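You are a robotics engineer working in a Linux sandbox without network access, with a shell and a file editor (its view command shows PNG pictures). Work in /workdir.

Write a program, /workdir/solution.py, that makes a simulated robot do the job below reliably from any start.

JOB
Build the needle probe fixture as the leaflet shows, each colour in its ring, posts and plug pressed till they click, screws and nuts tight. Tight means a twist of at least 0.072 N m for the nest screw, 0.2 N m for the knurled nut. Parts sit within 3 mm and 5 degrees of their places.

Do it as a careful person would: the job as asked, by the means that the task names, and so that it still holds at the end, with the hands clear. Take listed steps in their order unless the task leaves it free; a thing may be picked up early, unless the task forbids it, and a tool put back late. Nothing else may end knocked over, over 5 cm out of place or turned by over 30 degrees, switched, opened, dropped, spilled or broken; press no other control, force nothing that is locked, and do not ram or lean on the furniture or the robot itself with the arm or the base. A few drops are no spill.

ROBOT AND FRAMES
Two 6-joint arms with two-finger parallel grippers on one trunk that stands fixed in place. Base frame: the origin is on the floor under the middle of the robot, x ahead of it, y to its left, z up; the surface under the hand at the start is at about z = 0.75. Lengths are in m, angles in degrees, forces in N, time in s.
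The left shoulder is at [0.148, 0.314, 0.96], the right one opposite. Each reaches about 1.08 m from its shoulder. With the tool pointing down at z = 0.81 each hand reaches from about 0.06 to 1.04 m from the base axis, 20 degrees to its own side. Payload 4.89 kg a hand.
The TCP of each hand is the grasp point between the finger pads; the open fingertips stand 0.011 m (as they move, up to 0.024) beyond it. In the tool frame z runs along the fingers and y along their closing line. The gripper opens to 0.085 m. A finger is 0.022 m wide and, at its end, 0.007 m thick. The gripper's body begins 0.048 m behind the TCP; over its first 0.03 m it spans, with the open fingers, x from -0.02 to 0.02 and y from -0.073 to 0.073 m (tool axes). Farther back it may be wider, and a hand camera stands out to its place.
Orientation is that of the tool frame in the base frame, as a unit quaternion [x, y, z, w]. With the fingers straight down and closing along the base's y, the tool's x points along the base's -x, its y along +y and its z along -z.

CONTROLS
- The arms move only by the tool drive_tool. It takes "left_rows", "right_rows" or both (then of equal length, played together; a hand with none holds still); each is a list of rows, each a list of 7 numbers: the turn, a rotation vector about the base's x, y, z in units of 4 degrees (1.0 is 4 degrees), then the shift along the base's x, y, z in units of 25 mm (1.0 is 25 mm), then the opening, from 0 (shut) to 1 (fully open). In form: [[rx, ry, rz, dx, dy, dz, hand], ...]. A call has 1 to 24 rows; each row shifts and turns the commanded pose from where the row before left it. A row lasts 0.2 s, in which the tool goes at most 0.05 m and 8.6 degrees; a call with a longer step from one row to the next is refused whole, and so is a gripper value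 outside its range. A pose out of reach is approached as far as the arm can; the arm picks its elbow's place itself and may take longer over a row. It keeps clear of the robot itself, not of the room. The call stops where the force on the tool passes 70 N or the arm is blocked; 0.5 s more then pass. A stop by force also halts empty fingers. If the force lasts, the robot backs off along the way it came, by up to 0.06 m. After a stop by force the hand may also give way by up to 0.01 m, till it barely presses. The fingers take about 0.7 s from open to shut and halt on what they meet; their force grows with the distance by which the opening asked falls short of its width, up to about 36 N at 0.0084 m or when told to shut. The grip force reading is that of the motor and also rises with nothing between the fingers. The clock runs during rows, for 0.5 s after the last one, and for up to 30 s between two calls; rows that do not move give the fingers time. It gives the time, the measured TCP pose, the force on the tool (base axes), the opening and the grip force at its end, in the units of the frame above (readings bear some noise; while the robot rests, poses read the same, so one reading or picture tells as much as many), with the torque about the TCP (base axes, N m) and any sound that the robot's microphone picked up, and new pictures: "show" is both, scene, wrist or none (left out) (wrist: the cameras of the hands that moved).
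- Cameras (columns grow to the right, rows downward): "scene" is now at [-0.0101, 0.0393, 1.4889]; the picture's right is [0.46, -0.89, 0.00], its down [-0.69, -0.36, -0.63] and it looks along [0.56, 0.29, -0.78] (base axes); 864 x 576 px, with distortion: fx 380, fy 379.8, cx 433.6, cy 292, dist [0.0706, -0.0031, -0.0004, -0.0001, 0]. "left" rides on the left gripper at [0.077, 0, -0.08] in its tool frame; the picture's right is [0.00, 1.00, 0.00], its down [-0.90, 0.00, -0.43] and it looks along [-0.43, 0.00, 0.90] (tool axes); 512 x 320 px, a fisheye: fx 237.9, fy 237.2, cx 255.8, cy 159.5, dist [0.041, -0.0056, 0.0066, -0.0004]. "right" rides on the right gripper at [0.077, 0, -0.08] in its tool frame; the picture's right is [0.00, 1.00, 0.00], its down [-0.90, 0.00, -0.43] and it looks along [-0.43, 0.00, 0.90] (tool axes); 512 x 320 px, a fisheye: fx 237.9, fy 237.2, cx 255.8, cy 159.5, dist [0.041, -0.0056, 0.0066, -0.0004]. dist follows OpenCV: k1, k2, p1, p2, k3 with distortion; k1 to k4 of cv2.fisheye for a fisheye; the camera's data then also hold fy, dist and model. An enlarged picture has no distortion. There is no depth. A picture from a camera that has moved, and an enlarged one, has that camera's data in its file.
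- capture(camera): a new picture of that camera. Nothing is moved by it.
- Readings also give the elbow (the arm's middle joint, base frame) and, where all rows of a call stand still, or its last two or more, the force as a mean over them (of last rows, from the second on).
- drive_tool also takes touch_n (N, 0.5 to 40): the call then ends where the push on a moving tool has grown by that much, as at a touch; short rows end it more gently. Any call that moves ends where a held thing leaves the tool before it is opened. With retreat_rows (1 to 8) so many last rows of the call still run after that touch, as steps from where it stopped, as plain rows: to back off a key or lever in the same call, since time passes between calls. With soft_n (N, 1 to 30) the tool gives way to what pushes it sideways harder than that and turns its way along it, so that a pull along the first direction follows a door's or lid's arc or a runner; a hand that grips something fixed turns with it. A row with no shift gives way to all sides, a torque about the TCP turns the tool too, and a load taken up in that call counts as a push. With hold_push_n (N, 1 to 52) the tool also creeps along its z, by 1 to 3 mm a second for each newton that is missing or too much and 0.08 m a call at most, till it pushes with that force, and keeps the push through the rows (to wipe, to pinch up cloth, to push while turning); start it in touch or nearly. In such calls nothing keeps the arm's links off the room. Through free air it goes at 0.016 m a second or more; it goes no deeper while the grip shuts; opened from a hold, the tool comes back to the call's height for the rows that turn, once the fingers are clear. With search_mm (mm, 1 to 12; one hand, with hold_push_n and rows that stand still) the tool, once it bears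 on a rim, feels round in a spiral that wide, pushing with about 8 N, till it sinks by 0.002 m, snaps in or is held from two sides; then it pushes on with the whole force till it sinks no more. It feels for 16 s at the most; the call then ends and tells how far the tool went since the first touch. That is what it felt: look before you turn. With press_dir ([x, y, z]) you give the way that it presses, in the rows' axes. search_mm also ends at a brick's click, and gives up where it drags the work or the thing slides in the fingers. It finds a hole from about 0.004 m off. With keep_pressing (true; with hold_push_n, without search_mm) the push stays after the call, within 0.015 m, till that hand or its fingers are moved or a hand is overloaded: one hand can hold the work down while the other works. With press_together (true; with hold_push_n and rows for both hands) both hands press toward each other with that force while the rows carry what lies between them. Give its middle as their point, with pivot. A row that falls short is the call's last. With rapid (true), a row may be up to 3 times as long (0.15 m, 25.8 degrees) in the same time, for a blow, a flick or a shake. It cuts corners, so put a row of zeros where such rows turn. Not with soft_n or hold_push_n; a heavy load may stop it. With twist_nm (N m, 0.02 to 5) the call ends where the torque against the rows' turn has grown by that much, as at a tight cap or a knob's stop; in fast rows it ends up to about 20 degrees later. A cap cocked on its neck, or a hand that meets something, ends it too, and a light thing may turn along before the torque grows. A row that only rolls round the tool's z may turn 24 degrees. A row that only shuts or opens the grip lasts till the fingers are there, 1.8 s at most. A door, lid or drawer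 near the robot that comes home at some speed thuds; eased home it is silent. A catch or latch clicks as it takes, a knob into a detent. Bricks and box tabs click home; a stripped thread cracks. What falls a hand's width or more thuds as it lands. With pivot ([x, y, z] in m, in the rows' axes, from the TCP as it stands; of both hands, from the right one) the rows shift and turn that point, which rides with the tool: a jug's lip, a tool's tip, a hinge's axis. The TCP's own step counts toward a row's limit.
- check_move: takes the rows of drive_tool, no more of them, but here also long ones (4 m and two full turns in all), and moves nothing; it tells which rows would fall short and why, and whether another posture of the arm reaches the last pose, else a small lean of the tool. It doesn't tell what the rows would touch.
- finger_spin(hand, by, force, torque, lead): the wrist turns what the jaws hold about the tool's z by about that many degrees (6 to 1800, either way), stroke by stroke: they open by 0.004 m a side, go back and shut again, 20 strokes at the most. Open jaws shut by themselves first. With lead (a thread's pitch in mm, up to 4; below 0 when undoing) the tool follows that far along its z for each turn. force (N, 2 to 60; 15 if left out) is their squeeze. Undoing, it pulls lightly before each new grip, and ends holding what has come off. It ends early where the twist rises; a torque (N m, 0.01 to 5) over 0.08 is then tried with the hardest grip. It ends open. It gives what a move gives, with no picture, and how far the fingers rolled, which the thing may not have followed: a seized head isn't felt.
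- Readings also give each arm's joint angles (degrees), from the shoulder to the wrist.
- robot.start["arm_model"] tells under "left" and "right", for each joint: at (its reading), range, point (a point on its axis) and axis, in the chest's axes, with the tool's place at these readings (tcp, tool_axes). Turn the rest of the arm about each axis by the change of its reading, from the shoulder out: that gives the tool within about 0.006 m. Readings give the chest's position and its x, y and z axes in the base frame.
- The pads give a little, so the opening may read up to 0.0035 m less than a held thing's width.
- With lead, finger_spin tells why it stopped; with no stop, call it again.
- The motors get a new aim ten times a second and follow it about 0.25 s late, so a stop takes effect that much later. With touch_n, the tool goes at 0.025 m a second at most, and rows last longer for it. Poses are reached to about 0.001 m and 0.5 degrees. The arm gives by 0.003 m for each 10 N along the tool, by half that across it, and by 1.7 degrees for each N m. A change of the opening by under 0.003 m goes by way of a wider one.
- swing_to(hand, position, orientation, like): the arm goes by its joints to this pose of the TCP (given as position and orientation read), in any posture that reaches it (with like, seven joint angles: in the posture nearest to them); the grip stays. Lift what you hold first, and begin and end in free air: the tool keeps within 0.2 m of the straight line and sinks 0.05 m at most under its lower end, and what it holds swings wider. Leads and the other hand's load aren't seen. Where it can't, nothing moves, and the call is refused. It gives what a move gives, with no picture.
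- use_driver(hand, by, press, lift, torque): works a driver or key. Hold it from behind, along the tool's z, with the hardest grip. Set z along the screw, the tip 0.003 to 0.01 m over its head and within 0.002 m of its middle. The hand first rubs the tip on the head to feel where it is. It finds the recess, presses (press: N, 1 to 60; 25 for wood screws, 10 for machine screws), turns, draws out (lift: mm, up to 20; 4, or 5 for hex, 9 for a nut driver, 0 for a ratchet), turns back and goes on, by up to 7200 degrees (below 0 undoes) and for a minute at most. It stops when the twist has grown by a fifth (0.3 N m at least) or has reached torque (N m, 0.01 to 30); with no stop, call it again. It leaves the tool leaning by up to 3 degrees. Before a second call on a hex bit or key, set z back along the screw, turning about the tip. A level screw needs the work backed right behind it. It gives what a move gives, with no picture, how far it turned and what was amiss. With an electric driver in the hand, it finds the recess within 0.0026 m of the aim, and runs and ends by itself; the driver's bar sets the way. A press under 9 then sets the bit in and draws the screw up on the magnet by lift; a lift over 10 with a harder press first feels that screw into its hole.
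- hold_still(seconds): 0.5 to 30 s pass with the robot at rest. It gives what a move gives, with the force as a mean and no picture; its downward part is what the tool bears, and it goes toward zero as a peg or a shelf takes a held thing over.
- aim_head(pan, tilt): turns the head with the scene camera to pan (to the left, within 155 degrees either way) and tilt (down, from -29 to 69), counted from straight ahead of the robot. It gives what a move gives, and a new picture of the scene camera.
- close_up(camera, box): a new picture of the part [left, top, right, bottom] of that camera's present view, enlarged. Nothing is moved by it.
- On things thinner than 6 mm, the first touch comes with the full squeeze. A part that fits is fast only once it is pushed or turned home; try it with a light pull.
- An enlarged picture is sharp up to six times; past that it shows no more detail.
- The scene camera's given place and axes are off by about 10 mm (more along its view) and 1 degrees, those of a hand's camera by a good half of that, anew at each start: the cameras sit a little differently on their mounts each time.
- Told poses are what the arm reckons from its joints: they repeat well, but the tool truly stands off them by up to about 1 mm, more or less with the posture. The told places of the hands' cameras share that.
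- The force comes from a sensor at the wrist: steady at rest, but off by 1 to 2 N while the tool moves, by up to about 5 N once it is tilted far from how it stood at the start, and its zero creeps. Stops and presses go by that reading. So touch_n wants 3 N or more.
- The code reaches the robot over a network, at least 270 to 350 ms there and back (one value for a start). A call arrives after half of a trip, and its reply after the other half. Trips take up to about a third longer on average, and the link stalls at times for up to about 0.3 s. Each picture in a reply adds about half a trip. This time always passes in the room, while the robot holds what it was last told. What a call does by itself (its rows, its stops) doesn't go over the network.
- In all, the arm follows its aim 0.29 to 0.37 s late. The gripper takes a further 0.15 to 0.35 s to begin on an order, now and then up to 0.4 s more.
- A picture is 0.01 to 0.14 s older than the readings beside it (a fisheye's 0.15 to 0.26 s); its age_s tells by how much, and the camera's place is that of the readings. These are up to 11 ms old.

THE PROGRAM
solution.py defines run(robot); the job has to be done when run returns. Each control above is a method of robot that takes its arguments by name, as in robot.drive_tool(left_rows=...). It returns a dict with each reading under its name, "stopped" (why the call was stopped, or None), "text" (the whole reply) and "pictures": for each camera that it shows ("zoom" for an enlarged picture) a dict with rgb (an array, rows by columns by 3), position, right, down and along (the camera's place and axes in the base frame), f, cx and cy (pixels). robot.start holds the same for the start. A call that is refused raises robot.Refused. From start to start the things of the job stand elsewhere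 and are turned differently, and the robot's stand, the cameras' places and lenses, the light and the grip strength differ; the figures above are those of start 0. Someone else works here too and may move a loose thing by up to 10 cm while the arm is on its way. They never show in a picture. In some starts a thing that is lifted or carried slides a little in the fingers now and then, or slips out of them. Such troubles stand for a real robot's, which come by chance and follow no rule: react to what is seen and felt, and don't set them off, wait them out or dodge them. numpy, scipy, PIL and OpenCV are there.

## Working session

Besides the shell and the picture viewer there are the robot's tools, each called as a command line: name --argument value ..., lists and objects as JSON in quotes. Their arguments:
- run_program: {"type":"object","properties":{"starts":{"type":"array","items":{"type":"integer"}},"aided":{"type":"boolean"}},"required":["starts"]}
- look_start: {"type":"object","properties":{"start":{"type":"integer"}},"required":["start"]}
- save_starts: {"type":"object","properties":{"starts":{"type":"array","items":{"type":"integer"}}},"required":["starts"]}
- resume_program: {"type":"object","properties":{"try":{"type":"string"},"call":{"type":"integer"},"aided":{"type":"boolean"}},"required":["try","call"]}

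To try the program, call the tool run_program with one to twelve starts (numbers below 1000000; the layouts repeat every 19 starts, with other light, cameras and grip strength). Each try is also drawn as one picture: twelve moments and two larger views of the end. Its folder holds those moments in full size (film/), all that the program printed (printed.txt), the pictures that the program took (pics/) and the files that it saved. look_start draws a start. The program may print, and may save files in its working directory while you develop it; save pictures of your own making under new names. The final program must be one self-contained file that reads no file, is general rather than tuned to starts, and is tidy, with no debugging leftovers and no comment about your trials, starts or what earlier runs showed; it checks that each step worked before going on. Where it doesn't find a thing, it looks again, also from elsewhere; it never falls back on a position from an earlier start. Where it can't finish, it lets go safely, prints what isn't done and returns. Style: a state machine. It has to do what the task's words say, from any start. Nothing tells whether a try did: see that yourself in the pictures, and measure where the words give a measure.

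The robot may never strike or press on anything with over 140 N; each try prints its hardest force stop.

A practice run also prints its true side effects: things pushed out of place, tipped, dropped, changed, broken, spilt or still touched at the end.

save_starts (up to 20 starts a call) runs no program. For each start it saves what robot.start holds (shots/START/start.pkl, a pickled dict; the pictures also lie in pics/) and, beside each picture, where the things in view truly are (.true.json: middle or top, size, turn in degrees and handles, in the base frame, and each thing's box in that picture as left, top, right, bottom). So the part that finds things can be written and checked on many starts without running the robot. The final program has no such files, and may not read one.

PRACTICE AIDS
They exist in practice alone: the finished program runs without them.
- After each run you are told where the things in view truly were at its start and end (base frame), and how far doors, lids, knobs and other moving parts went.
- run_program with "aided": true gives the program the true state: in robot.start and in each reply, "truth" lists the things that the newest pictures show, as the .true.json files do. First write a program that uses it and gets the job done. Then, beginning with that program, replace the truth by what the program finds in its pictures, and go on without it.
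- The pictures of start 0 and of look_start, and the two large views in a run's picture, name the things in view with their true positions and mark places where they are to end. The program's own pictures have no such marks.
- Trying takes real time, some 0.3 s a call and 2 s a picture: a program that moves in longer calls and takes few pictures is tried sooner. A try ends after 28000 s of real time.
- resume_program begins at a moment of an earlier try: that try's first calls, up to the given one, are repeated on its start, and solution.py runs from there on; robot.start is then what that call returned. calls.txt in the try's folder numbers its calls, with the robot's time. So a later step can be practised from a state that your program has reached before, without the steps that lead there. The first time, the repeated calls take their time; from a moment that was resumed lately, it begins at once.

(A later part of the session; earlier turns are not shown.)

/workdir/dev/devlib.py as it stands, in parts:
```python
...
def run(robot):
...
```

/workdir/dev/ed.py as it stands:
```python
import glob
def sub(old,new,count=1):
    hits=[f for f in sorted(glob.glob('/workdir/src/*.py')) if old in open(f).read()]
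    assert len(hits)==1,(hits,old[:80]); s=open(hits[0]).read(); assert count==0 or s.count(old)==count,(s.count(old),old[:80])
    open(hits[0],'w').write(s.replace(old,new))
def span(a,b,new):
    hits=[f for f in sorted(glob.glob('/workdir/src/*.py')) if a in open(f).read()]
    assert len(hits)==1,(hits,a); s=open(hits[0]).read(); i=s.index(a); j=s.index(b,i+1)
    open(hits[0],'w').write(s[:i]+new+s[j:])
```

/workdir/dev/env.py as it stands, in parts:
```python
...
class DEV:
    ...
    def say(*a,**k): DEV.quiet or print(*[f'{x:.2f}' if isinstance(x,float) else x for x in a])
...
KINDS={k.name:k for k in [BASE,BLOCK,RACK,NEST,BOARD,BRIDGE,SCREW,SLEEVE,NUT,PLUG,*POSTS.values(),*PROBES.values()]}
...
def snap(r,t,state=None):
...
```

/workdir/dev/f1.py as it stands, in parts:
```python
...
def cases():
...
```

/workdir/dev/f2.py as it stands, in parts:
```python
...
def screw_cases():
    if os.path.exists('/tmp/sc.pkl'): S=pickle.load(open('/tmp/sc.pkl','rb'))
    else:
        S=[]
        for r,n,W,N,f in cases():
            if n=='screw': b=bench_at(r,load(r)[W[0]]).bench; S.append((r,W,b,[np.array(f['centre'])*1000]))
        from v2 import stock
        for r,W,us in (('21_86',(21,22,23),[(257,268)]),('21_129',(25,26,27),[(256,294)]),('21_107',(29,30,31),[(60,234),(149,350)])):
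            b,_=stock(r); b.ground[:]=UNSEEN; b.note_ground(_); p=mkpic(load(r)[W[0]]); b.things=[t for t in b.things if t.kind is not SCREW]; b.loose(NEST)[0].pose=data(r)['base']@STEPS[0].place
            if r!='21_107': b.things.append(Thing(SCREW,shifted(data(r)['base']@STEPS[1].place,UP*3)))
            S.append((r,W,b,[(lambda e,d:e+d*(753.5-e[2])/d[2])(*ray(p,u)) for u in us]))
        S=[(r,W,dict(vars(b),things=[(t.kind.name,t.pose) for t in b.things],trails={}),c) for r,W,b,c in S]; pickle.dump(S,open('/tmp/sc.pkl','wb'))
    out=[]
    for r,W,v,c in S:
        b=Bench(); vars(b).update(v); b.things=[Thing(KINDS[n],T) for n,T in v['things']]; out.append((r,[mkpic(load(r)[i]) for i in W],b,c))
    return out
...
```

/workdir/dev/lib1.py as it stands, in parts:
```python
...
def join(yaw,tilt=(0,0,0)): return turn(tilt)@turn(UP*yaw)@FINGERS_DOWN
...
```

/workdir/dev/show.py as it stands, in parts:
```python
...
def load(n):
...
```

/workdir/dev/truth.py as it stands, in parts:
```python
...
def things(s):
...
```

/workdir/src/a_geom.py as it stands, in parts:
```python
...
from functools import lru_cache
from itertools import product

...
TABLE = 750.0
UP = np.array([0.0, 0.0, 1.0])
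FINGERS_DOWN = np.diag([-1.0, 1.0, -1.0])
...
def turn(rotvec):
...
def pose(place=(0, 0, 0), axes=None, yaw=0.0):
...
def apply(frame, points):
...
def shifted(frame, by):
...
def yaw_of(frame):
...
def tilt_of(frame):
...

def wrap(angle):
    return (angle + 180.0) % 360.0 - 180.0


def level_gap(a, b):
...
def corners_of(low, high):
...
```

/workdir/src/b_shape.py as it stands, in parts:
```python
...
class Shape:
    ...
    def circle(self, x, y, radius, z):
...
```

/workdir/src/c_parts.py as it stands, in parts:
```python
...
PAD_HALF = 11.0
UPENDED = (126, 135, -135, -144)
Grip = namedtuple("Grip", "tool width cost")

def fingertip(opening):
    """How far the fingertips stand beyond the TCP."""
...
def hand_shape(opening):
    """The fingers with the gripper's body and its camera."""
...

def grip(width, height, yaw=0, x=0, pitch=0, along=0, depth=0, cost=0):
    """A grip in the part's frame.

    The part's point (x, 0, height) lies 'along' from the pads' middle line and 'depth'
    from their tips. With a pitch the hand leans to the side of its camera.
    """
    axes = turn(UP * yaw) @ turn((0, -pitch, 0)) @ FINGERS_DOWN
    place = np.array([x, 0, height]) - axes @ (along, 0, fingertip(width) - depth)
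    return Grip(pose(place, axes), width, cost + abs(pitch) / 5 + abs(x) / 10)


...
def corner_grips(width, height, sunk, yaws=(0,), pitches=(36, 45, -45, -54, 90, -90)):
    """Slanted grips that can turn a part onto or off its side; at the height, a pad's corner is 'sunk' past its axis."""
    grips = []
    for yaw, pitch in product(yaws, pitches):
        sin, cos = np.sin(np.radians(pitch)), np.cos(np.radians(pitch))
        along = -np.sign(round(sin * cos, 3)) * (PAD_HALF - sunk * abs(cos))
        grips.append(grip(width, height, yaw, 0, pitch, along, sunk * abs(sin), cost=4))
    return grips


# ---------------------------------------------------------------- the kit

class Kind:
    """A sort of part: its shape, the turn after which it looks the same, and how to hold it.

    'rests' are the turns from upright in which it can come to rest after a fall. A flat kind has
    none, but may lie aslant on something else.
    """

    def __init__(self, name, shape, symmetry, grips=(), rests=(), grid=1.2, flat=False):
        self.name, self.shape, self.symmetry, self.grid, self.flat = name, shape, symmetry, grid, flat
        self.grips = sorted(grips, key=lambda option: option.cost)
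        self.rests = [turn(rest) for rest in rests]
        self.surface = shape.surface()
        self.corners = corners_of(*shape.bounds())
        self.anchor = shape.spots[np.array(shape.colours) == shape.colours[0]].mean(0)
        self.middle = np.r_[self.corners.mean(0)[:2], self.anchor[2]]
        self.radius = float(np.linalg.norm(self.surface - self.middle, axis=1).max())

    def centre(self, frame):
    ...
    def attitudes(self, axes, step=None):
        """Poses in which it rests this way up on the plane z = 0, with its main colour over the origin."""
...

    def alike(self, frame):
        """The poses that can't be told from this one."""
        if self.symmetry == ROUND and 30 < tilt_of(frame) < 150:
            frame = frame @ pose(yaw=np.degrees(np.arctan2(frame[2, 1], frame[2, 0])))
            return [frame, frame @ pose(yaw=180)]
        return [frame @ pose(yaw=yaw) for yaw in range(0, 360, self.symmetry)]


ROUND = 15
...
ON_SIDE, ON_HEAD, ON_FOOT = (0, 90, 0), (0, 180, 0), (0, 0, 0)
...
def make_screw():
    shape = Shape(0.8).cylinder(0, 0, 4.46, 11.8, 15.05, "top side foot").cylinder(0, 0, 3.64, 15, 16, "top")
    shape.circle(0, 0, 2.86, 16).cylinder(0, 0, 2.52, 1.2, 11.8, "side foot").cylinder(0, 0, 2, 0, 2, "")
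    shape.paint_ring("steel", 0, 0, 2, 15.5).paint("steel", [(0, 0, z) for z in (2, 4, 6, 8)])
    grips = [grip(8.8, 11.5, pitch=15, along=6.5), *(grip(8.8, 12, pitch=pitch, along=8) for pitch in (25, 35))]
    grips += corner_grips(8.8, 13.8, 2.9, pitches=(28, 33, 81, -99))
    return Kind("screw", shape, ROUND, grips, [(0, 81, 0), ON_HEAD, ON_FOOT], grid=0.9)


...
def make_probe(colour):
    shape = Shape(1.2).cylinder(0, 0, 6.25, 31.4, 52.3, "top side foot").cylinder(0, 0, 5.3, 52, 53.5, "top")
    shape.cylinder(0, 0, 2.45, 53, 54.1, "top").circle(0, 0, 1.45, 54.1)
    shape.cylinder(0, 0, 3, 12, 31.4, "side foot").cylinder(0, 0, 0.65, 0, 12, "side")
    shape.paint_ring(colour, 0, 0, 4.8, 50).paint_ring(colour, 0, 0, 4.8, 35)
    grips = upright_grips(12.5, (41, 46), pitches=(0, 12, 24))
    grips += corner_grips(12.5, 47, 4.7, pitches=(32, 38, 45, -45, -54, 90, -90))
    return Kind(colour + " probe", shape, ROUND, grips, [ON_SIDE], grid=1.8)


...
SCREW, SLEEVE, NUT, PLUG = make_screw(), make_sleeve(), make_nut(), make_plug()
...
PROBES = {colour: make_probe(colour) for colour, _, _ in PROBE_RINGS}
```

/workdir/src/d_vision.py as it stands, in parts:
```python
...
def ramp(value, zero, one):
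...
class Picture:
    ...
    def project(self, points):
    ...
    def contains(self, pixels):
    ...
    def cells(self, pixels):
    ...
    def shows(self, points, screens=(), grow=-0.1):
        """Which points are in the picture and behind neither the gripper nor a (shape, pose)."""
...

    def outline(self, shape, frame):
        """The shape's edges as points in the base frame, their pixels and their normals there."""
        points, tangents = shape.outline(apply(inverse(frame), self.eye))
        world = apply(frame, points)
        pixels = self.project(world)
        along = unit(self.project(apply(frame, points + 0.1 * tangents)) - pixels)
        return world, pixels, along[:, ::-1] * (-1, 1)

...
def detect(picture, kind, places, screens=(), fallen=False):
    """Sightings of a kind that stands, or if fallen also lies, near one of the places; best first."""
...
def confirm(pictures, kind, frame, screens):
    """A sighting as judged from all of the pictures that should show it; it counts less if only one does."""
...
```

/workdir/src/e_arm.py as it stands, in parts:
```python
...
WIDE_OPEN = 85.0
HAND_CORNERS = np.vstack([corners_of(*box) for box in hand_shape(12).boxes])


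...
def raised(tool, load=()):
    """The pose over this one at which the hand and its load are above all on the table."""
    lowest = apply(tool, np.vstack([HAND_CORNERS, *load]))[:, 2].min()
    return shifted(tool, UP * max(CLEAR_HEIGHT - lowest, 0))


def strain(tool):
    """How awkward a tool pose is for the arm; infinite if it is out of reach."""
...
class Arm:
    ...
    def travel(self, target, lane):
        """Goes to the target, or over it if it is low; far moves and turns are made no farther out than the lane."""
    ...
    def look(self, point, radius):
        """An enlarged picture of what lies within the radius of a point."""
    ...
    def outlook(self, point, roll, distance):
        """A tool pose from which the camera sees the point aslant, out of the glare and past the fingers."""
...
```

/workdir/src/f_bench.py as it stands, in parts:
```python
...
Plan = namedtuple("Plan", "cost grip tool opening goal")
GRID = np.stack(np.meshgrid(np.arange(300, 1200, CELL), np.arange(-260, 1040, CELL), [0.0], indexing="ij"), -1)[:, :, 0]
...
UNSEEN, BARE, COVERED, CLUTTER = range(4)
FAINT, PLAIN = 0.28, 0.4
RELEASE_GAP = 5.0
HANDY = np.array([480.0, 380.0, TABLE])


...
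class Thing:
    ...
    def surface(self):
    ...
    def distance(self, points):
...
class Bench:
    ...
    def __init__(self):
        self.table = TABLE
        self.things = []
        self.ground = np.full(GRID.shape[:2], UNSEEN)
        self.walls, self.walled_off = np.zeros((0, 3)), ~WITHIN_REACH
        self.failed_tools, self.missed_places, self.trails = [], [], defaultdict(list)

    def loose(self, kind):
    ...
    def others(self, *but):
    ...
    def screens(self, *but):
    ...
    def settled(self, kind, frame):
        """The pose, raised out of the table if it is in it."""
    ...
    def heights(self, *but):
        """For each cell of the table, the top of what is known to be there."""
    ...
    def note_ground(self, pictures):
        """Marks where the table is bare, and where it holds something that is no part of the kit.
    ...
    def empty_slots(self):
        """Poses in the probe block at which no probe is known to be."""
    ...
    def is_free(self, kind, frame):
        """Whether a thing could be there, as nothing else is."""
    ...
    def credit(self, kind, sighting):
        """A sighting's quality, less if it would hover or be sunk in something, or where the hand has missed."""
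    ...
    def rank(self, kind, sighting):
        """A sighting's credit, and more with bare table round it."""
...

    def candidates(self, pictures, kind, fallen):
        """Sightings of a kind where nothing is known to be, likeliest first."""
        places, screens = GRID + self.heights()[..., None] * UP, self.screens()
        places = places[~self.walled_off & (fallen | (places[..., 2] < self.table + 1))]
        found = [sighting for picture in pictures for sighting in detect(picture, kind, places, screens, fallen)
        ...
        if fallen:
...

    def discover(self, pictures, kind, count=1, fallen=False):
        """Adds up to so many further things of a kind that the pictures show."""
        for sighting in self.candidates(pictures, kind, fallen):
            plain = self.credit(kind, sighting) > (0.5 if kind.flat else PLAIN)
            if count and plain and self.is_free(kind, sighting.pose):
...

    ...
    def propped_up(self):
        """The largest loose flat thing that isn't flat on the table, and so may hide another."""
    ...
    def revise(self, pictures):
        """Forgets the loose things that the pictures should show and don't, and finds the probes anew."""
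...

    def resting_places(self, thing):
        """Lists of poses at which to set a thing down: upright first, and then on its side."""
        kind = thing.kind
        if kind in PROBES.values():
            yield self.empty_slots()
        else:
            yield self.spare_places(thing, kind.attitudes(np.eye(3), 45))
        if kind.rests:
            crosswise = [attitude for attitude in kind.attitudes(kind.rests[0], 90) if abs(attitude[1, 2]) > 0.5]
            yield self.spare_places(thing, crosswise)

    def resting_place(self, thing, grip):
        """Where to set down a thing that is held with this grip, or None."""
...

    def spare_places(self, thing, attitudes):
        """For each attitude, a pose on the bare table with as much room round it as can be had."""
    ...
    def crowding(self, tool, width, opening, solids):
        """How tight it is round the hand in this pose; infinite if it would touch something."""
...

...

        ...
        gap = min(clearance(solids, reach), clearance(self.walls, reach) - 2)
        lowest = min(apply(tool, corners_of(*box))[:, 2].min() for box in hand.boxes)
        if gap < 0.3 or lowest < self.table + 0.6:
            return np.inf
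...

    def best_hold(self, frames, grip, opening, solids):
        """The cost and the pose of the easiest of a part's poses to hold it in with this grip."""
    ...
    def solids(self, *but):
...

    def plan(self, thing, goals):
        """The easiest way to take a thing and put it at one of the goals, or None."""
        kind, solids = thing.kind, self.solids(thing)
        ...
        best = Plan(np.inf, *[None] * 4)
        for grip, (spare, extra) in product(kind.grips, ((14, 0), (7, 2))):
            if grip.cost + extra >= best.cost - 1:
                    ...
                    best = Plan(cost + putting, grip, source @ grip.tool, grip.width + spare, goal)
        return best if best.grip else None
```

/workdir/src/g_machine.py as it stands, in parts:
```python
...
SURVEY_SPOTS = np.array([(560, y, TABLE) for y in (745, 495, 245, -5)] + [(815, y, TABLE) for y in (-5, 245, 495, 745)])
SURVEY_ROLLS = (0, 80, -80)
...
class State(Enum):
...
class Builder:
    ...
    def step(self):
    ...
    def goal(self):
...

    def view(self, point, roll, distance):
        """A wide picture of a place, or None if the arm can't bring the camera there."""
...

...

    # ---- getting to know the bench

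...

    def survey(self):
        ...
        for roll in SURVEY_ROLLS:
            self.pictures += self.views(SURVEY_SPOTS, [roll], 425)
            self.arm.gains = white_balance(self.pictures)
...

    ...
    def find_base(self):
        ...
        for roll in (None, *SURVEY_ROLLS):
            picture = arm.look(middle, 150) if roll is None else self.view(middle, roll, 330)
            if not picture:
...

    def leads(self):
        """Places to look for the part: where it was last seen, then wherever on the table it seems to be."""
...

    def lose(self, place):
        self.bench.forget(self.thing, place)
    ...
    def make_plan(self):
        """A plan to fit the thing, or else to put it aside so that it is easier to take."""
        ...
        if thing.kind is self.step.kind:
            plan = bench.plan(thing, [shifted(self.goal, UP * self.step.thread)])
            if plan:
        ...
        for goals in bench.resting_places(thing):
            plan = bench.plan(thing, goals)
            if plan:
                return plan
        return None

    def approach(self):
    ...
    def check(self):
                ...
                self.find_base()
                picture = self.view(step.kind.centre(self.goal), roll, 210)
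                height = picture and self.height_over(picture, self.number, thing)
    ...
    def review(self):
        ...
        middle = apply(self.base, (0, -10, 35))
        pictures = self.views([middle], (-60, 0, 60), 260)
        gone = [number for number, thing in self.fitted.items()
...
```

```bash
cd /workdir/dev; sed -i "s/S=\[(r,W,dict(vars(b),things/[vars(s[2]).pop('candidates',0) for s in S]; S=[(r,W,dict(vars(b),things/" f2.py; rm -f /tmp/sc.pkl; time python3 f2.py 2>&1 | grep -v cand | tail -20; cat show.py
```

```text
21_86 p0.76 r0.82 g0.72 b0.48 y0.71 y0.75 r0.72 r0.72 g0.69 w0.78; bridge 0.86; nest 0.89 (margin 0.62 q0.35); board 0.80; plug 0.72; nut 0.72 0.66; red post 0.77; black post 0.74 (margin 0.43 q0.37); sleeve 0.81 0.77 (margin 0.43 q0.43); screw 0.58 0.57 (margin 0.20 q0.49) 35s
21_129 p0.65 r0.73 g0.70 b0.34 y0.70 y0.70 r0.67 r0.67 g0.66 w0.73; bridge 0.83; nest 0.83 (margin 0.51 q0.34); board 0.78; plug 0.66; nut 0.65 0.58; red post 0.74; black post 0.79 (margin 0.44 q0.40); sleeve 0.73 0.67 (margin 0.45 q0.28); screw 0.57 0.44 (margin 0.11 q0.46) 24s
21_107 p0.67 r0.75 g0.66 b0.45 y0.71 y0.72 r0.71 r0.66 g0.67 w0.73; bridge 0.80; nest 0.85 (margin 0.57 q0.28); board 0.69; plug 0.75; nut 0.73 0.66; red post 0.75; black post 0.78 (margin 0.42 q0.41); sleeve 0.81 0.67 (margin 0.41 q0.33); screw 0.56 0.56 (margin 0.18 q0.46) 27s
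22_86 0.6s 0.34* 0.30[792, 84, 754] 0.28[792, 144, 754] 0.27[792, 112, 754] 0.24[880, 132, 754] 0.22[632, 288, 773] 0.21[872, 264, 754] 0.20[876, 232, 754]
22_86 0.6s 0.47* 0.24[628, 292, 773] 0.24[496, 496, 756] 0.22[680, 264, 824] 0.17[776, 184, 754] 0.17[628, 412, 767] 0.16[768, 256, 754] 0.15[704, 312, 774]
22_129 0.6s 0.29* 0.21[484, 352, 783] 0.19[796, 156, 754] 0.19[780, 192, 754] 0.18[628, 292, 773] 0.18[776, 268, 754] 0.17[676, 268, 824] 0.14[696, 392, 774]
22_149 0.6s 0.26[820, 164, 754] 0.25* 0.25[596, 156, 792] 0.24[628, 308, 773] 0.21[820, 112, 754] 0.20[680, 264, 824] 0.20[860, 328, 754] 0.20[868, 288, 754]
22_149 0.6s 0.39[820, 108, 754] 0.32[660, 180, 792] 0.31[820, 180, 754] 0.30[820, 140, 754] 0.28[872, 168, 754] 0.24[772, 296, 754] 0.22* 0.21[804, 292, 754]
22_169 0.6s 0.31* 0.28[680, 412, 767] 0.25[864, 524, 754] 0.25[680, 296, 773] 0.21[928, 464, 754] 0.21[928, 520, 754] 0.19[788, 308, 754] 0.19[940, 172, 754]
22_169 0.6s 0.40* 0.36[852, 76, 754] 0.31[860, 108, 754] 0.29[944, 112, 754] 0.27[868, 144, 754] 0.24[776, -124, 754] 0.23[820, -124, 754] 0.22[872, -124, 754]
21_86 0.6s 0.40* 0.28[628, 292, 773] 0.22[500, 492, 756] 0.18[680, 264, 824] 0.14[764, 252, 754] 0.12[724, 300, 767] 0.12[704, 324, 774] 0.12[628, 376, 767]
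21_129 0.6s 0.41* 0.20[620, -124, 754] 0.14[620, 240, 754] 0.12[404, -124, 754] 0.11[432, -124, 754] 0.11[476, -124, 754] 0.11[376, -124, 754] 0.11[508, -124, 754]
21_107 0.6s 0.35* 0.33[808, 148, 754] 0.30[808, 212, 754] 0.28[568, 304, 767] 0.27[808, 184, 754] 0.26* 0.25[628, 308, 773] 0.24[868, 288, 754]
import pickle,sys,glob,numpy as np,cv2
def tile(ims,cols,out='/tmp/a.png',size=None):
    if size: ims=[cv2.resize(i,(size,int(size*i.shape[0]/i.shape[1])),interpolation=cv2.INTER_AREA if size<i.shape[1] else cv2.INTER_CUBIC) for i in ims]
    h=max(i.shape[0] for i in ims); w=max(i.shape[1] for i in ims)
    rows=(len(ims)+cols-1)//cols
    W=np.zeros((h*rows,w*cols,3),np.uint8)
    for j,i in enumerate(ims): W[j//cols*h:j//cols*h+i.shape[0],j%cols*w:j%cols*w+i.shape[1]]=i
    cv2.imwrite(out,W[...,::-1])
def lab(im,t,s=0.6):
    im=np.ascontiguousarray(im).copy(); cv2.putText(im,str(t),(3,int(26*s)),0,s,(255,0,255),2 if s>0.5 else 1); return im
def rundir(n):
    n=str(n); a,_,b=n.partition('_')
    return sorted(glob.glob(f'/workdir/runs/{int(a):03d}_'+('start'+b.replace('start','') if b else '*')))[0]
class Lazy(dict):
    def __getitem__(s,k):
        if k=='rgb' and dict.get(s,'rgb') is None: return cv2.imread(s['file'])[...,::-1].copy()
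        return dict.__getitem__(s,k)
def load(n):
    d=rundir(n); L=pickle.load(open(d+'/log.pkl','rb')); F=sorted(glob.glob(d+'/pics/*zoom.png'),key=lambda f:int(f.split('/')[-1].split('_')[0]))
    return [Lazy(l,file=F[i] if i<len(F) else None) for i,l in enumerate(L)]
def data(n): return pickle.load(open(rundir(n)+'/data.pkl','rb'))
if __name__=='__main__':
    L=load(sys.argv[1]); idx=eval(sys.argv[2]) if sys.argv[2]!='all' else range(len(L))
    tile([lab(L[i]['rgb'],f"{i} {L[i]['tag']}") for i in idx],int(sys.argv[3]),size=int(sys.argv[4]))
real	1m40.102s
user	1m39.358s
sys	0m0.660s
```

```bash
cd /workdir/dev; cat > f3.py <<'E'
from f2 import *
def speck2(p,screens,s):
    root=np.sqrt(p.rgb.astype(np.float32)); plain=np.sqrt(cv2.medianBlur(p.rgb,int(17*s)|1).astype(np.float32))
    d=ramp(np.abs(root-plain).max(2),.7,2.5)
    for sh,T in screens:
        w,px,n=p.outline(sh,T)
        for u in px[p.contains(px)]: cv2.circle(d,np.rint(u).astype(int).tolist(),round(2.5*s),0,-1)
    return cv2.GaussianBlur(d,(0,0),3*s)-cv2.GaussianBlur(d,(0,0),9*s)
for r,P,b,cs in screw_cases():
  for mode in range(3):
    t=time.time(); pl=GRID+(b.heights()[...,None]+4)*UP; S=np.zeros(GRID.shape[:2]); N=S.copy()
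    for p in P:
        m=speck2(p,b.screens(),p.focal/290); seen=p.shows(pl,b.screens())&p.shows(pl,grow=5)&~b.walled_off; S+=seen*m[p.cells(p.project(pl))]; N+=seen
    S=S/np.maximum(N+.5,2); out=[]
    bare=cv2.blur((b.ground==BARE)*1.,(7,7))
    if mode==0: S=S*(1+bare)
    if mode>=1:
        ring=np.ones((11,11),np.uint8); ring[1:-1,1:-1]=0; S=S-.5*np.maximum(cv2.dilate(S,ring),0)
    if mode==2: S=S*(1+bare)
    for k in range(5):
        i=np.unravel_index(S.argmax(),S.shape); out.append(f"{S[i]:.2f}{'*' if min(level_gap(pl[i],c) for c in cs)<12 else pl[i].round().astype(int).tolist()}"); S[np.linalg.norm(GRID-GRID[i],axis=2)<25]=0
    print(r,mode,*out)
E
python3 f3.py
```

```text
22_86 0 0.64* 0.59[792, 84, 754] 0.56[792, 144, 754] 0.54[792, 112, 754] 0.42[880, 132, 754]
22_86 1 0.34* 0.20[632, 288, 773] 0.17[792, 84, 754] 0.15[664, 392, 774] 0.15[880, 132, 754]
22_86 2 0.64* 0.34[792, 84, 754] 0.29[792, 144, 754] 0.28[792, 116, 754] 0.27[868, 372, 754]
22_86 0 0.94* 0.30[776, 184, 754] 0.27[768, 256, 754] 0.27[680, 264, 824] 0.27[496, 496, 756]
22_86 1 0.46* 0.24[496, 496, 756] 0.23[680, 264, 824] 0.17[628, 296, 773] 0.14[768, 260, 754]
22_86 2 0.91* 0.27[680, 264, 824] 0.26[496, 496, 756] 0.24[772, 188, 754] 0.23[768, 260, 754]
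22_129 0 0.57* 0.38[796, 156, 754] 0.35[780, 192, 754] 0.35[484, 352, 783] 0.33[772, 268, 754]
22_129 1 0.28* 0.17[484, 352, 783] 0.14[676, 268, 824] 0.14[776, 268, 754] 0.13[780, 192, 754]
22_129 2 0.56* 0.35[484, 352, 783] 0.26[772, 268, 754] 0.25[796, 156, 754] 0.24[780, 192, 754]
22_149 0 0.51[820, 164, 754] 0.43[820, 112, 754] 0.37[860, 328, 754] 0.35[804, 296, 754] 0.34[596, 156, 792]
22_149 1 0.24* 0.23[596, 156, 792] 0.21[680, 264, 824] 0.17[804, 292, 754] 0.16[628, 308, 773]
22_149 2 0.34[596, 156, 792] 0.30[820, 152, 754] 0.29[804, 296, 754] 0.26* 0.25[820, 112, 754]
22_149 0 0.77[820, 108, 754] 0.61[820, 180, 754] 0.61[820, 140, 754] 0.50[868, 168, 754] 0.36[804, 292, 754]
22_149 1 0.29[660, 180, 792] 0.25[820, 108, 754] 0.21* 0.21[872, 168, 754] 0.18[772, 296, 754]
22_149 2 0.51[820, 108, 754] 0.37[868, 168, 754] 0.34[820, 180, 754] 0.34[772, 296, 754] 0.32[820, 144, 754]
22_169 0 0.59* 0.41[864, 524, 754] 0.36[928, 520, 754] 0.36[928, 464, 754] 0.34[820, 520, 754]
22_169 1 0.27* 0.24[680, 300, 773] 0.22[864, 528, 754] 0.21[680, 412, 767] 0.16[820, 520, 754]
22_169 2 0.49* 0.33[864, 524, 754] 0.29[820, 520, 754] 0.29[872, 136, 754] 0.28[680, 300, 773]
22_169 0 0.80* 0.72[852, 76, 754] 0.62[860, 108, 754] 0.54[868, 144, 754] 0.50[944, 112, 754]
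22_169 1 0.40* 0.24[852, 76, 754] 0.23[944, 112, 754] 0.16[860, 108, 754] 0.14[776, -124, 754]
22_169 2 0.80* 0.47[852, 76, 754] 0.39[944, 112, 754] 0.33[860, 108, 754] 0.27[868, 140, 754]
21_86 0 0.79* 0.29[628, 296, 773] 0.25[764, 252, 754] 0.24[500, 492, 756] 0.24[680, 264, 824]
21_86 1 0.39* 0.23[500, 492, 756] 0.22[628, 296, 773] 0.16[680, 264, 824] 0.15[764, 252, 754]
21_86 2 0.78* 0.25[628, 296, 773] 0.25[764, 252, 754] 0.24[500, 492, 756] 0.18[680, 264, 824]
21_129 0 0.80* 0.38[620, -124, 754] 0.26[616, 240, 754] 0.22[404, -124, 754] 0.22[476, -124, 754]
21_129 1 0.40* 0.14[620, -124, 754] 0.12[616, 240, 754] 0.06[476, -124, 754] 0.06[400, -124, 754]
21_129 2 0.79* 0.27[620, -124, 754] 0.23[616, 240, 754] 0.12[488, -72, 754] 0.12[480, 236, 754]
21_107 0 0.67[808, 148, 754] 0.66* 0.60[808, 212, 754] 0.53[808, 184, 754] 0.43[868, 288, 754]
21_107 1 0.35* 0.22* 0.21[568, 304, 767] 0.21[628, 308, 773] 0.20[808, 148, 754]
21_107 2 0.66* 0.41[808, 148, 754] 0.40[568, 304, 767] 0.35* 0.32[808, 208, 754]
```

```bash
cd /workdir/dev; cat > e1.py <<'E'
from ed import *
sub('''    def outline(self, shape, frame):
        """The shape's edges as''','''    def specks(self, screens):
        """How much each pixel stands out from what is round it, away from the edges of the known things."""
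        scale = self.focal * -self.camera[2, 2] / (self.eye[2] - TABLE)
        plain = cv2.medianBlur(self.rgb, int(17 * scale) | 1)
        odd = ramp(np.abs(np.sqrt(self.rgb / 255) - np.sqrt(plain / 255)).max(2), 0.045, 0.16)
        for screen in screens:
            pixels = self.outline(*screen)[1]
            for pixel in np.rint(pixels[self.contains(pixels)]).astype(int).tolist():
                cv2.circle(odd, pixel, round(2.5 * scale), 0, -1)
        return cv2.GaussianBlur(odd, (0, 0), 3 * scale) - cv2.GaussianBlur(odd, (0, 0), 9 * scale)

    def outline(self, shape, frame):
        """The shape's edges as''')
sub('''[(0, 81, 0), ON_HEAD, ON_FOOT]''','''[(0, 78, 0), ON_HEAD, ON_FOOT]''')
sub('''pitches=(28, 33, 81, -99))''','''pitches=(28, 33, 78, -102))''')
sub('''ROUND, grips, [ON_SIDE], grid=1.8)''','''ROUND, grips, [ON_SIDE, (0, 115, 0), (0, 145, 0), ON_HEAD], grid=1.8)''')
span('''    def candidates(self, pictures''','''    def discover(self, pictures''','''    def places(self, kind, fallen):
        """Points on which a thing could stand: on the table, and if it has fallen also on other things."""
        tops = self.heights()
        on_table = kind.flat | (cv2.erode(tops, np.ones((3, 3))) < self.table + 1)
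        tops = cv2.dilate(tops, np.ones((3, 3)))
        return np.vstack([GRID[on_table & ~self.walled_off] + UP * self.table,
                          (GRID + tops[..., None] * UP)[fallen & (tops > self.table + 1)]])

    def candidates(self, pictures, kind, fallen):
        """Sightings of a kind where nothing is known to be, likeliest first."""
        places, screens = self.places(kind, fallen), self.screens()
        found = [sighting for picture in pictures for sighting in detect(picture, kind, places, screens, fallen)
                 if sighting.quality > FAINT]
        if fallen:
            found = [confirm(pictures, kind, sighting.pose, screens) for sighting in found]
        found = [sighting for sighting in found if self.is_free(kind, sighting.pose)]
        found.sort(key=lambda sighting: -self.rank(kind, sighting))
        DEV.say('  cand', kind.name, [(round(float(s.quality), 2), *kind.centre(s.pose).round().astype(int).tolist(), round(tilt_of(s.pose))) for s in found[:8]])  #dev
        return found

    def specks(self, pictures):
        """The places at which the pictures show something small that isn't known, plainest first."""
        places, screens, total, count = GRID + (self.heights()[..., None] + 4) * UP, self.screens(), 0, 0.5
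        for picture in pictures:
            seen = picture.shows(places, screens) & picture.shows(places, grow=5) & ~self.walled_off
            total, count = total + seen * picture.specks(screens)[picture.cells(picture.project(places))], count + seen
        marks, ring = total / np.maximum(count, 2), np.pad(np.zeros((9, 9), np.uint8), 1, constant_values=1)
        marks -= np.maximum(cv2.dilate(marks, ring), 0) / 2
        return places.reshape(-1, 3)[np.argsort(-marks.ravel())[:min(200, (marks > 0.05).sum())]]

    def leads(self, pictures, kind):
        """A few places that are worth a closer look for a lost part."""
        if kind is SCREW:
            places = self.specks(pictures)
        else:
            places = [kind.centre(sighting.pose) for sighting in self.candidates(pictures, kind, fallen=True)]
        leads = []
        for place in places:
            if all(level_gap(place, other) > 20 for other in leads + self.dead_ends):
                leads.append(place)
        return leads[:4]

''')
sub('''plain = self.credit(kind, sighting) > (0.5 if kind.flat else PLAIN)''','''plain = self.credit(kind, sighting) > (0.5 if kind.flat else 0.36 if fallen else PLAIN)''')
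sub('''self.failed_tools, self.missed_places, self.trails = [], [], defaultdict(list)''','''self.failed_tools, self.missed_places = [], []
        self.trails, self.dead_ends = defaultdict(list), []''')
span('''    def view(self, point''','''    # ---- getting to know''','''    def view(self, point, roll, radius):
        """A picture of what lies within the radius of a point, or None if the arm can't bring the camera there."""
        tool = self.arm.outlook(point, roll, max(210, radius / 0.48))
        if strain(tool) == np.inf or self.bench.crowding(tool, 0, WIDE_OPEN, self.bench.walls) == np.inf:
            return None
        if not self.arm.load_width:
            self.arm.opening = WIDE_OPEN
        self.arm.travel(tool, self.lane)
        return self.arm.look(point, radius)

    def views(self, points, rolls, radius):
        return list(filter(None, (self.view(point, roll, radius) for point, roll in product(points, rolls))))

''')
sub('self.views(SURVEY_SPOTS, [roll], 425)','self.views(SURVEY_SPOTS, [roll], 204)')
sub('self.view(middle, roll, 330)','self.view(middle, roll, 158)')
sub('self.view(step.kind.centre(self.goal), roll, 210)','self.view(step.kind.centre(self.goal), roll, step.kind.radius + 15)')
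sub('self.views([middle], (-60, 0, 60), 260)','self.views([middle], (-60, 0, 60), 125)')
span('''    def leads(self):''','''    def lose(self''','''    def sweeps(self):
        """Sets of wide pictures: of where the part was last seen, and then of the whole table."""
        trails = self.bench.trails[self.step.kind]
        while trails:
            yield self.views([np.r_[trails.pop()[:2], self.bench.table + 10]], SURVEY_ROLLS, 140)
        for roll in SURVEY_ROLLS:
            yield self.views(SURVEY_SPOTS, [roll], 192)

    def search(self):
        """Follows up the leads of each sweep with a closer look from three sides."""
        kind, bench = self.step.kind, self.bench
        bench.dead_ends = []
        for pictures in self.sweeps():
            bench.revise(pictures)
            leads = [] if bench.loose(kind) else bench.leads(pictures, kind)
            while leads and not bench.loose(kind):
                DEV.say('  lead', leads[0])  #dev
                bench.discover(self.views(leads[:1], SURVEY_ROLLS, kind.radius + 20), kind, fallen=True)
                bench.dead_ends.append(leads.pop(0))
            bench.note_ground(pictures)
            if bench.loose(kind):
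                DEV.say('found', kind.name, len(bench.dead_ends), bench.loose(kind)[0].centre(), tilt_of(bench.loose(kind)[0].pose), loud=True)  #dev
                return State.CHOOSE
        return State.CHOOSE if bench.propped_up() else State.END

''')
E
python3 e1.py; cat > d3.py <<'E'
"plan chains for really fallen parts of run 022"
from env import *
from f1 import cases,bench_at
from multiprocessing import Pool
DEV.quiet=True
def setup(c):
    r,name,W,N,f=c; L=load(r); k=KINDS[name]; b=snap(r,L[W[0]]['t']-10,'PLACE'); b.bench.things=[]
    for n,T,lo in L[W[0]]['things']:
        if T[2,3]>730: t=Thing(KINDS[n],T); t.loose=lo; b.bench.things.append(t)
    T=pickle.load(open('/tmp/near.pkl','rb')).get((r,W[0]))
    if T is None: T=pickle.load(open('/tmp/wide.pkl','rb')).get((r,W[0]))
    b.thing=Thing(k,b.bench.settled(k,T)); b.bench.things.append(b.thing); return b
def job(c):
    b=setup(c); th=b.thing; T=th.pose; B=b.bench; pts=th.surface()
    gaps=sorted((x.distance(pts).min(),x.kind.name) for x in B.others(th))
    out=f'{c[0]} {c[2][0]} {c[1]} t{tilt_of(T):.0f} {th.centre().round().astype(int).tolist()} yaw {np.degrees(np.arctan2(T[1,2],T[0,2])):.0f} '+' '.join(f'{n[-5:]}{g:.0f}' for g,n in gaps[:2] if g<25)+':'
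    for _ in range(4):
        t=time.process_time(); p=b.make_plan()
        if not p: return out+f' NO PLAN {time.process_time()-t:.0f}s'
        out+=f" [c{p.cost:.0f} w{p.grip.width:.0f} l{180-tilt_of(p.tool):.0f}>{180-tilt_of(p.goal@p.grip.tool):.0f} t{tilt_of(p.goal):.0f} {time.process_time()-t:.0f}s]"
        if not b.aside: return out+' ok'
        th.pose=p.goal
    return out+' LOOP'
if __name__=='__main__':
    for o in Pool(2).imap(job,[c for c in cases() if len(sys.argv)<2 or any(x in f'{c[0]} {c[2][0]} {c[1]}' for x in sys.argv[1:])]): print(o)
E
ls /tmp/*.pkl; time python3 d3.py
```

```text
/tmp/bench_11_1.pkl
/tmp/bench_11_13.pkl
/tmp/bench_11_14.pkl
/tmp/bench_11_18.pkl
/tmp/bench_11_2.pkl
/tmp/bench_11_5.pkl
/tmp/bench_11_6.pkl
/tmp/bench_11_8.pkl
/tmp/cal.pkl
/tmp/cal0.pkl
/tmp/near.pkl
/tmp/sc.pkl
/tmp/wide.pkl
22_86 17 screw t79 [753, 128, 754] yaw 101 rack10: NO PLAN 1s
22_86 24 screw t180 [597, 276, 755] yaw -40 base9: NO PLAN 0s
22_86 51 nut t0 [711, 164, 770] yaw 0 rack0: [c2 w24 l0>0 t0 0s] ok
22_86 58 black probe t90 [643, 307, 769] yaw -85 base-0 nest2: NO PLAN 1s
22_86 87 yellow probe t92 [625, 201, 795] yaw 73 block0 probe4: NO PLAN 1s
22_86 98 white probe t98 [649, 296, 779] yaw -75 nest0 board5: NO PLAN 1s
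22_86 105 plug t0 [539, 72, 765] yaw 0 : [c2 w32 l0>0 t0 0s] ok
22_86 109 black post t92 [808, 439, 757] yaw 36 : NO PLAN 0s
22_86 113 red post t92 [634, 234, 757] yaw -147 base-1 block4: NO PLAN 1s
22_129 18 screw t0 [523, 174, 761] yaw -74 : [c9 w9 l15>15 t0 1s] ok
22_129 48 nut t0 [477, -82, 759] yaw 0 : [c0 w24 l0>0 t0 0s] ok
22_129 63 red probe t90 [657, 227, 756] yaw 9 block1 base11: NO PLAN 0s
22_129 70 yellow probe t89 [765, 271, 756] yaw -75 base19: [c32 w12 l57>32 t0 3s] ok
22_129 99 plug t91 [408, 112, 757] yaw 109 : [c21 w32 l37>36 t90 1s] [c19 w32 l54>36 t0 0s] ok
22_129 103 black post t92 [731, 48, 757] yaw -151 rack10: NO PLAN 0s
22_129 107 red post t93 [585, 301, 757] yaw -91 base16: NO PLAN 1s
22_149 17 screw t78 [660, 179, 792] yaw 30 block-1 probe6: NO PLAN 1s
22_149 24 screw t79 [704, 107, 764] yaw 103 rack-1: [c27 w9 l1>0 t78 1s] [c18 w9 l45>33 t0 1s] [c9 w9 l15>15 t0 1s] ok
22_149 54 nut t3 [510, 130, 760] yaw -136 : [c0 w24 l3>0 t0 0s] ok
22_149 58 black probe t91 [692, 219, 756] yaw 11 block1 rack5: NO PLAN 0s
22_149 69 red probe t90 [686, 312, 811] yaw 57 ridge0 base16: [c29 w12 l45>45 t0 3s] ok
22_149 76 yellow probe t89 [711, 203, 766] yaw -6 rack-1 block3: [c32 w12 l1>0 t90 0s] [c19 w12 l58>32 t0 3s] ok
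22_149 105 plug t90 [792, 119, 757] yaw 124 : [c21 w32 l45>45 t0 1s] [c1 w32 l0>0 t0 0s] ok
22_149 109 black post t0 [635, 534, 769] yaw 0 : [c1 w14 l0>0 t0 0s] ok
22_149 113 red post t0 [764, 303, 769] yaw 0 base22: [c1 w14 l0>0 t0 0s] ok
22_169 21 screw t78 [801, 378, 754] yaw 5 base5: NO PLAN 0s
22_169 28 screw t0 [746, -23, 761] yaw 0 : [c9 w9 l15>15 t0 1s] ok
22_169 55 nut t0 [582, 140, 759] yaw 0 : [c0 w24 l0>0 t0 0s] ok
22_169 62 black probe t91 [680, 226, 756] yaw 177 block10 base13: NO PLAN 0s
22_169 73 red probe t89 [747, 168, 756] yaw 90 rack0 block24: NO PLAN 1s
22_169 80 yellow probe t90 [782, 239, 756] yaw -2 base-0 leeve18: NO PLAN 0s
22_169 102 white probe t90 [586, 387, 756] yaw -108 : [c23 w12 l52>38 t0 3s] ok
22_169 109 plug t0 [516, 225, 765] yaw 0 : [c1 w32 l0>0 t0 0s] ok
22_169 113 black post t92 [793, 214, 758] yaw 143 rack1 base20: NO PLAN 0s
22_169 117 red post t0 [875, 356, 769] yaw 0 : [c1 w14 l0>0 t0 0s] ok
real	0m16.133s
user	0m28.905s
sys	0m0.610s
```

```bash
cd /workdir/dev; cat > e1.py <<'E'
from ed import *
sub('''pitches=(28, 33, 78, -102))''','''pitches=(18, 23, 28, 33, 78, -102))''')
sub('''Grip = namedtuple("Grip", "tool width cost")''','''Grip = namedtuple("Grip", "tool width cost makeshift", defaults=[False])''')
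sub('''        grips.append(grip(width, height, yaw, 0, pitch, along, sunk * abs(sin), cost=4))
    return grips
''','''        grips.append(grip(width, height, yaw, 0, pitch, along, sunk * abs(sin), cost=4))
    return grips


def makeshift_grips(kind, frame):
    """Grips with the fingertips, across a part or end to end, that can lift it out of an awkward place."""
    lying = is_lying(frame)
    yaw = yaw_of(frame[:, 2:] if lying else frame)
    skews = (0, 90) + lying * (15, -15, 30, -30)
    stations = np.outer((0.15, 0.5, 0.85), UP * kind.corners[:, 2].max())
    grips = []
    for skew, flip, pitch, side in product(skews, (0, 180)[:1 + lying], (0, 12, -12, 25, -25, 45, -45), (0, 15, -15)):
        axes = frame[:3, :3].T @ turn(UP * (yaw + skew + flip)) @ turn((side, -pitch, 0)) @ FINGERS_DOWN
        for station, along, depth in product(stations, (0, 5, -5, 8, -8), (3, 1.5)):
            x, y, z = ((kind.surface - station) @ axes).T
            between = y[(np.abs(x + along) < PAD_HALF + 1) & (z < depth + 1)]
            width = np.ptp(between) if len(between) else 0
            if width > 4:
                place = station + axes @ (-along, between.min() + width / 2, depth - fingertip(width))
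                cost = (min(abs(skew), 30) + abs(pitch) + 2 * abs(side) + abs(station[2] - kind.anchor[2])) / 8
                grips.append(Grip(pose(place, axes), width, cost + (along / 5) ** 2 + 2 * (3 - depth), True))
    return sorted(grips, key=lambda option: option.cost)
''')
sub('''def wrap(angle):''','''def is_lying(frame):
    return 30 < tilt_of(frame) < 150


def wrap(angle):''')
sub('if self.symmetry == ROUND and 30 < tilt_of(frame) < 150:','if self.symmetry == ROUND and is_lying(frame):')
span('''    def resting_places(self''','''    def resting_place(self''','''    def resting_places(self, thing):
        """Lists of poses at which to set a thing down: upright first, and then on its side."""
        kind = thing.kind
        if kind in PROBES.values():
            yield self.empty_slots()
        elif kind is not SCREW:
            yield self.spare_places(thing, kind.attitudes(np.eye(3), 45))
        if kind.rests:
            crosswise = [attitude for attitude in kind.attitudes(kind.rests[0], 90) if abs(attitude[1, 2]) > 0.5]
            yield self.spare_places(thing, crosswise)

''')
sub('''    def plan(self, thing, goals):
        """The easiest way to take a thing and put it at one of the goals, or None."""''','''    def rescue_plan(self, thing):
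        """A way to bring a thing into the open anyhow, if possible on its side, or None."""
        kind = thing.kind
        grips = makeshift_grips(kind, kind.alike(thing.pose)[0])
        for goals in (list(self.resting_places(thing))[-1], self.spare_places(thing, kind.attitudes(thing.pose[:3, :3], 90))):
            plan = self.plan(thing, [shifted(goal, UP * 6) for goal in goals], grips)
            if plan:
                return plan
        return None

    def plan(self, thing, goals, grips):
        """The easiest way to take a thing with one of the grips and put it at one of the goals, or None."""''')
sub('product(kind.grips, ((14, 0), (7, 2)))','product(grips, ((14, 0), (7, 2), (3.5, 6)))')
sub('[shifted(self.goal, UP * self.step.thread)])','[shifted(self.goal, UP * self.step.thread)], thing.kind.grips)')
sub('''            plan = bench.plan(thing, goals)
            if plan:
                return plan
        return None
''','''            plan = bench.plan(thing, goals, thing.kind.grips)
            if plan:
                return plan
        return None if thing.kind.flat else bench.rescue_plan(thing)
''')
E
python3 e1.py; sed -i 's/        th.pose=p.goal/        th.pose=p.goal\n        if p.grip.makeshift: out+="M"; th.pose=shifted(p.goal,-6*UP)/' d3.py d2.py; time python3 d3.py
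```

```text
Still running in the background as job /tmp/bash_jobs.1000/50d7a1f06765 (pid 6547).
```

```bash
kill -- -$(cat /tmp/bash_jobs.1000/50d7a1f06765/pid); cat /tmp/bash_jobs.1000/50d7a1f06765/stdout; cd /workdir/dev; sed -i 's/print(o)/print(o,flush=True)/' d3.py; cat > p3.py <<'E'
from d3 import *
import cProfile,pstats
c=[c for c in cases() if f'{c[0]} {c[2][0]}'==sys.argv[1]][0]; b=setup(c)
t=time.time(); print(len(makeshift_grips(b.thing.kind,b.thing.kind.alike(b.thing.pose)[0])),time.time()-t,len(b.bench.solids(b.thing)),len(b.bench.walls))
cProfile.run('p=b.make_plan()','/tmp/prof'); print(p and p.cost); pstats.Stats('/tmp/prof').sort_stats('cumtime').print_stats(14)
E
timeout 300 python3 p3.py '22_129 63' | cut -c1-130 | grep -v '^$'
```

```text
(no output)
```

```bash
cd /workdir/dev; cat > e1.py <<'E'
from ed import *
span('''    def rescue_plan(self''','''        return best if best.grip''','''    def rescue_plan(self, thing):
        """A way to bring a thing into the open anyhow, if possible on its side, or None."""
        kind, frame = thing.kind, thing.kind.alike(thing.pose)[0]
        grips = makeshift_grips(kind, frame)
        corners = np.vstack([apply(frame @ grip.tool, hand_corners(round(grip.width + 3))) for grip in grips])
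        room = corners[:, 2] - self.table
        for other in self.others(thing):
            room = np.minimum(room, other.distance(corners))
        grips = list(compress(grips, room.reshape(len(grips), -1).min(1) > 0.3))
        DEV.say('  makeshift', len(grips))  #dev
        for attitudes in (kind.crosswise(), kind.attitudes(frame[:3, :3], 90)):
            plan = self.plan(thing, [shifted(goal, UP * 6) for goal in self.spare_places(thing, attitudes)], grips)
            if plan:
                return plan
        return None

    def plan(self, thing, goals, grips):
        """The easiest way to take a thing with one of the grips and put it at one of the goals, or None."""
        sources, solids = thing.kind.alike(thing.pose), self.solids(thing)
        goals = [frame for goal in goals for frame in thing.kind.alike(goal)]
        best = Plan(np.inf, *[None] * 4)
        for grip in grips:
            if grip.cost >= best.cost - 1:
                break
            takings = []
            for spare, extra in SPARE_OPENINGS:
                cost, source = self.best_hold(sources, grip, grip.width + spare, solids)
                if grip.cost + cost >= best.cost:
                    break
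                takings.append(Plan(grip.cost + extra + cost, grip, source @ grip.tool, grip.width + spare, None))
            if takings:
                taking = min(takings, key=lambda option: option.cost)
                cost, goal = self.best_hold(goals, grip, grip.width + RELEASE_GAP, solids)
                if taking.cost + cost < best.cost:
                    best = taking._replace(cost=taking.cost + cost, goal=goal)
''')
sub('''            crosswise = [attitude for attitude in kind.attitudes(kind.rests[0], 90) if abs(attitude[1, 2]) > 0.5]
            yield self.spare_places(thing, crosswise)''','''            yield self.spare_places(thing, kind.crosswise())''')
sub('''    def alike(self''','''    def crosswise(self):
        """The attitudes in which it lies from left to right, as suits a slanted grip."""
        return [attitude for attitude in self.attitudes(self.rests[0], 90) if abs(attitude[1, 2]) > 0.5]

    def alike(self''')
sub('RELEASE_GAP = 5.0\n','RELEASE_GAP = 5.0\nSPARE_OPENINGS = ((3.5, 6), (7, 2), (14, 0))  # how much wider than a part the fingers come down, at what cost\n')
sub('''HAND_CORNERS = np.vstack([corners_of(*box) for box in hand_shape(12).boxes])\n''','')
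sub('np.vstack([HAND_CORNERS, *load])','np.vstack([hand_corners(12), *load])')
sub('''def grip(width, height''','''@lru_cache(maxsize=None)
def hand_corners(opening):
    return np.vstack([corners_of(*box) for box in hand_shape(opening).boxes])


def grip(width, height''')
sub('import product','import compress, product')
sub('''        lowest = min(apply(tool, corners_of(*box))[:, 2].min() for box in hand.boxes)
        if gap < 0.3 or lowest < self.table + 0.6:''','''        if gap < 0.3 or apply(tool, hand_corners(opening))[:, 2].min() < self.table + 0.6:''')
E
python3 e1.py; timeout 300 python3 p3.py '22_129 63' | cut -c1-130 | grep -v '^$'
```

```text
7560 0.43230605125427246 16078 8382
None
Wed Dec 23 19:01:39 2026    /tmp/prof
         302278 function calls (300604 primitive calls) in 7.074 seconds
   Ordered by: cumulative time
   List reduced from 138 to 14 due to restriction <14>
   ncalls  tottime  percall  cumtime  percall filename:lineno(function)
        1    0.000    0.000    7.074    7.074 {built-in method builtins.exec}
        1    0.000    0.000    7.074    7.074 <string>:1(<module>)
        1    0.005    0.005    7.074    7.074 /workdir/src/g_machine.py:238(make_plan)
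        1    0.104    0.104    6.372    6.372 /workdir/src/f_bench.py:289(rescue_plan)
      110    0.009    0.000    5.222    0.047 /workdir/src/f_bench.py:32(distance)
      134    1.370    0.010    5.203    0.039 /workdir/src/b_shape.py:93(distance)
    24744    3.250    0.000    3.250    0.000 {method 'reduce' of 'numpy.ufunc' objects}
      648    0.003    0.000    1.738    0.003 {method 'max' of 'numpy.ndarray' objects}
        1    0.407    0.407    0.747    0.747 /workdir/src/c_parts.py:62(makeshift_grips)
        5    0.000    0.000    0.483    0.097 /workdir/src/f_bench.py:305(plan)
       39    0.001    0.000    0.472    0.012 /workdir/src/f_bench.py:273(best_hold)
     7949    0.434    0.000    0.441    0.000 /workdir/src/a_geom.py:47(apply)
```

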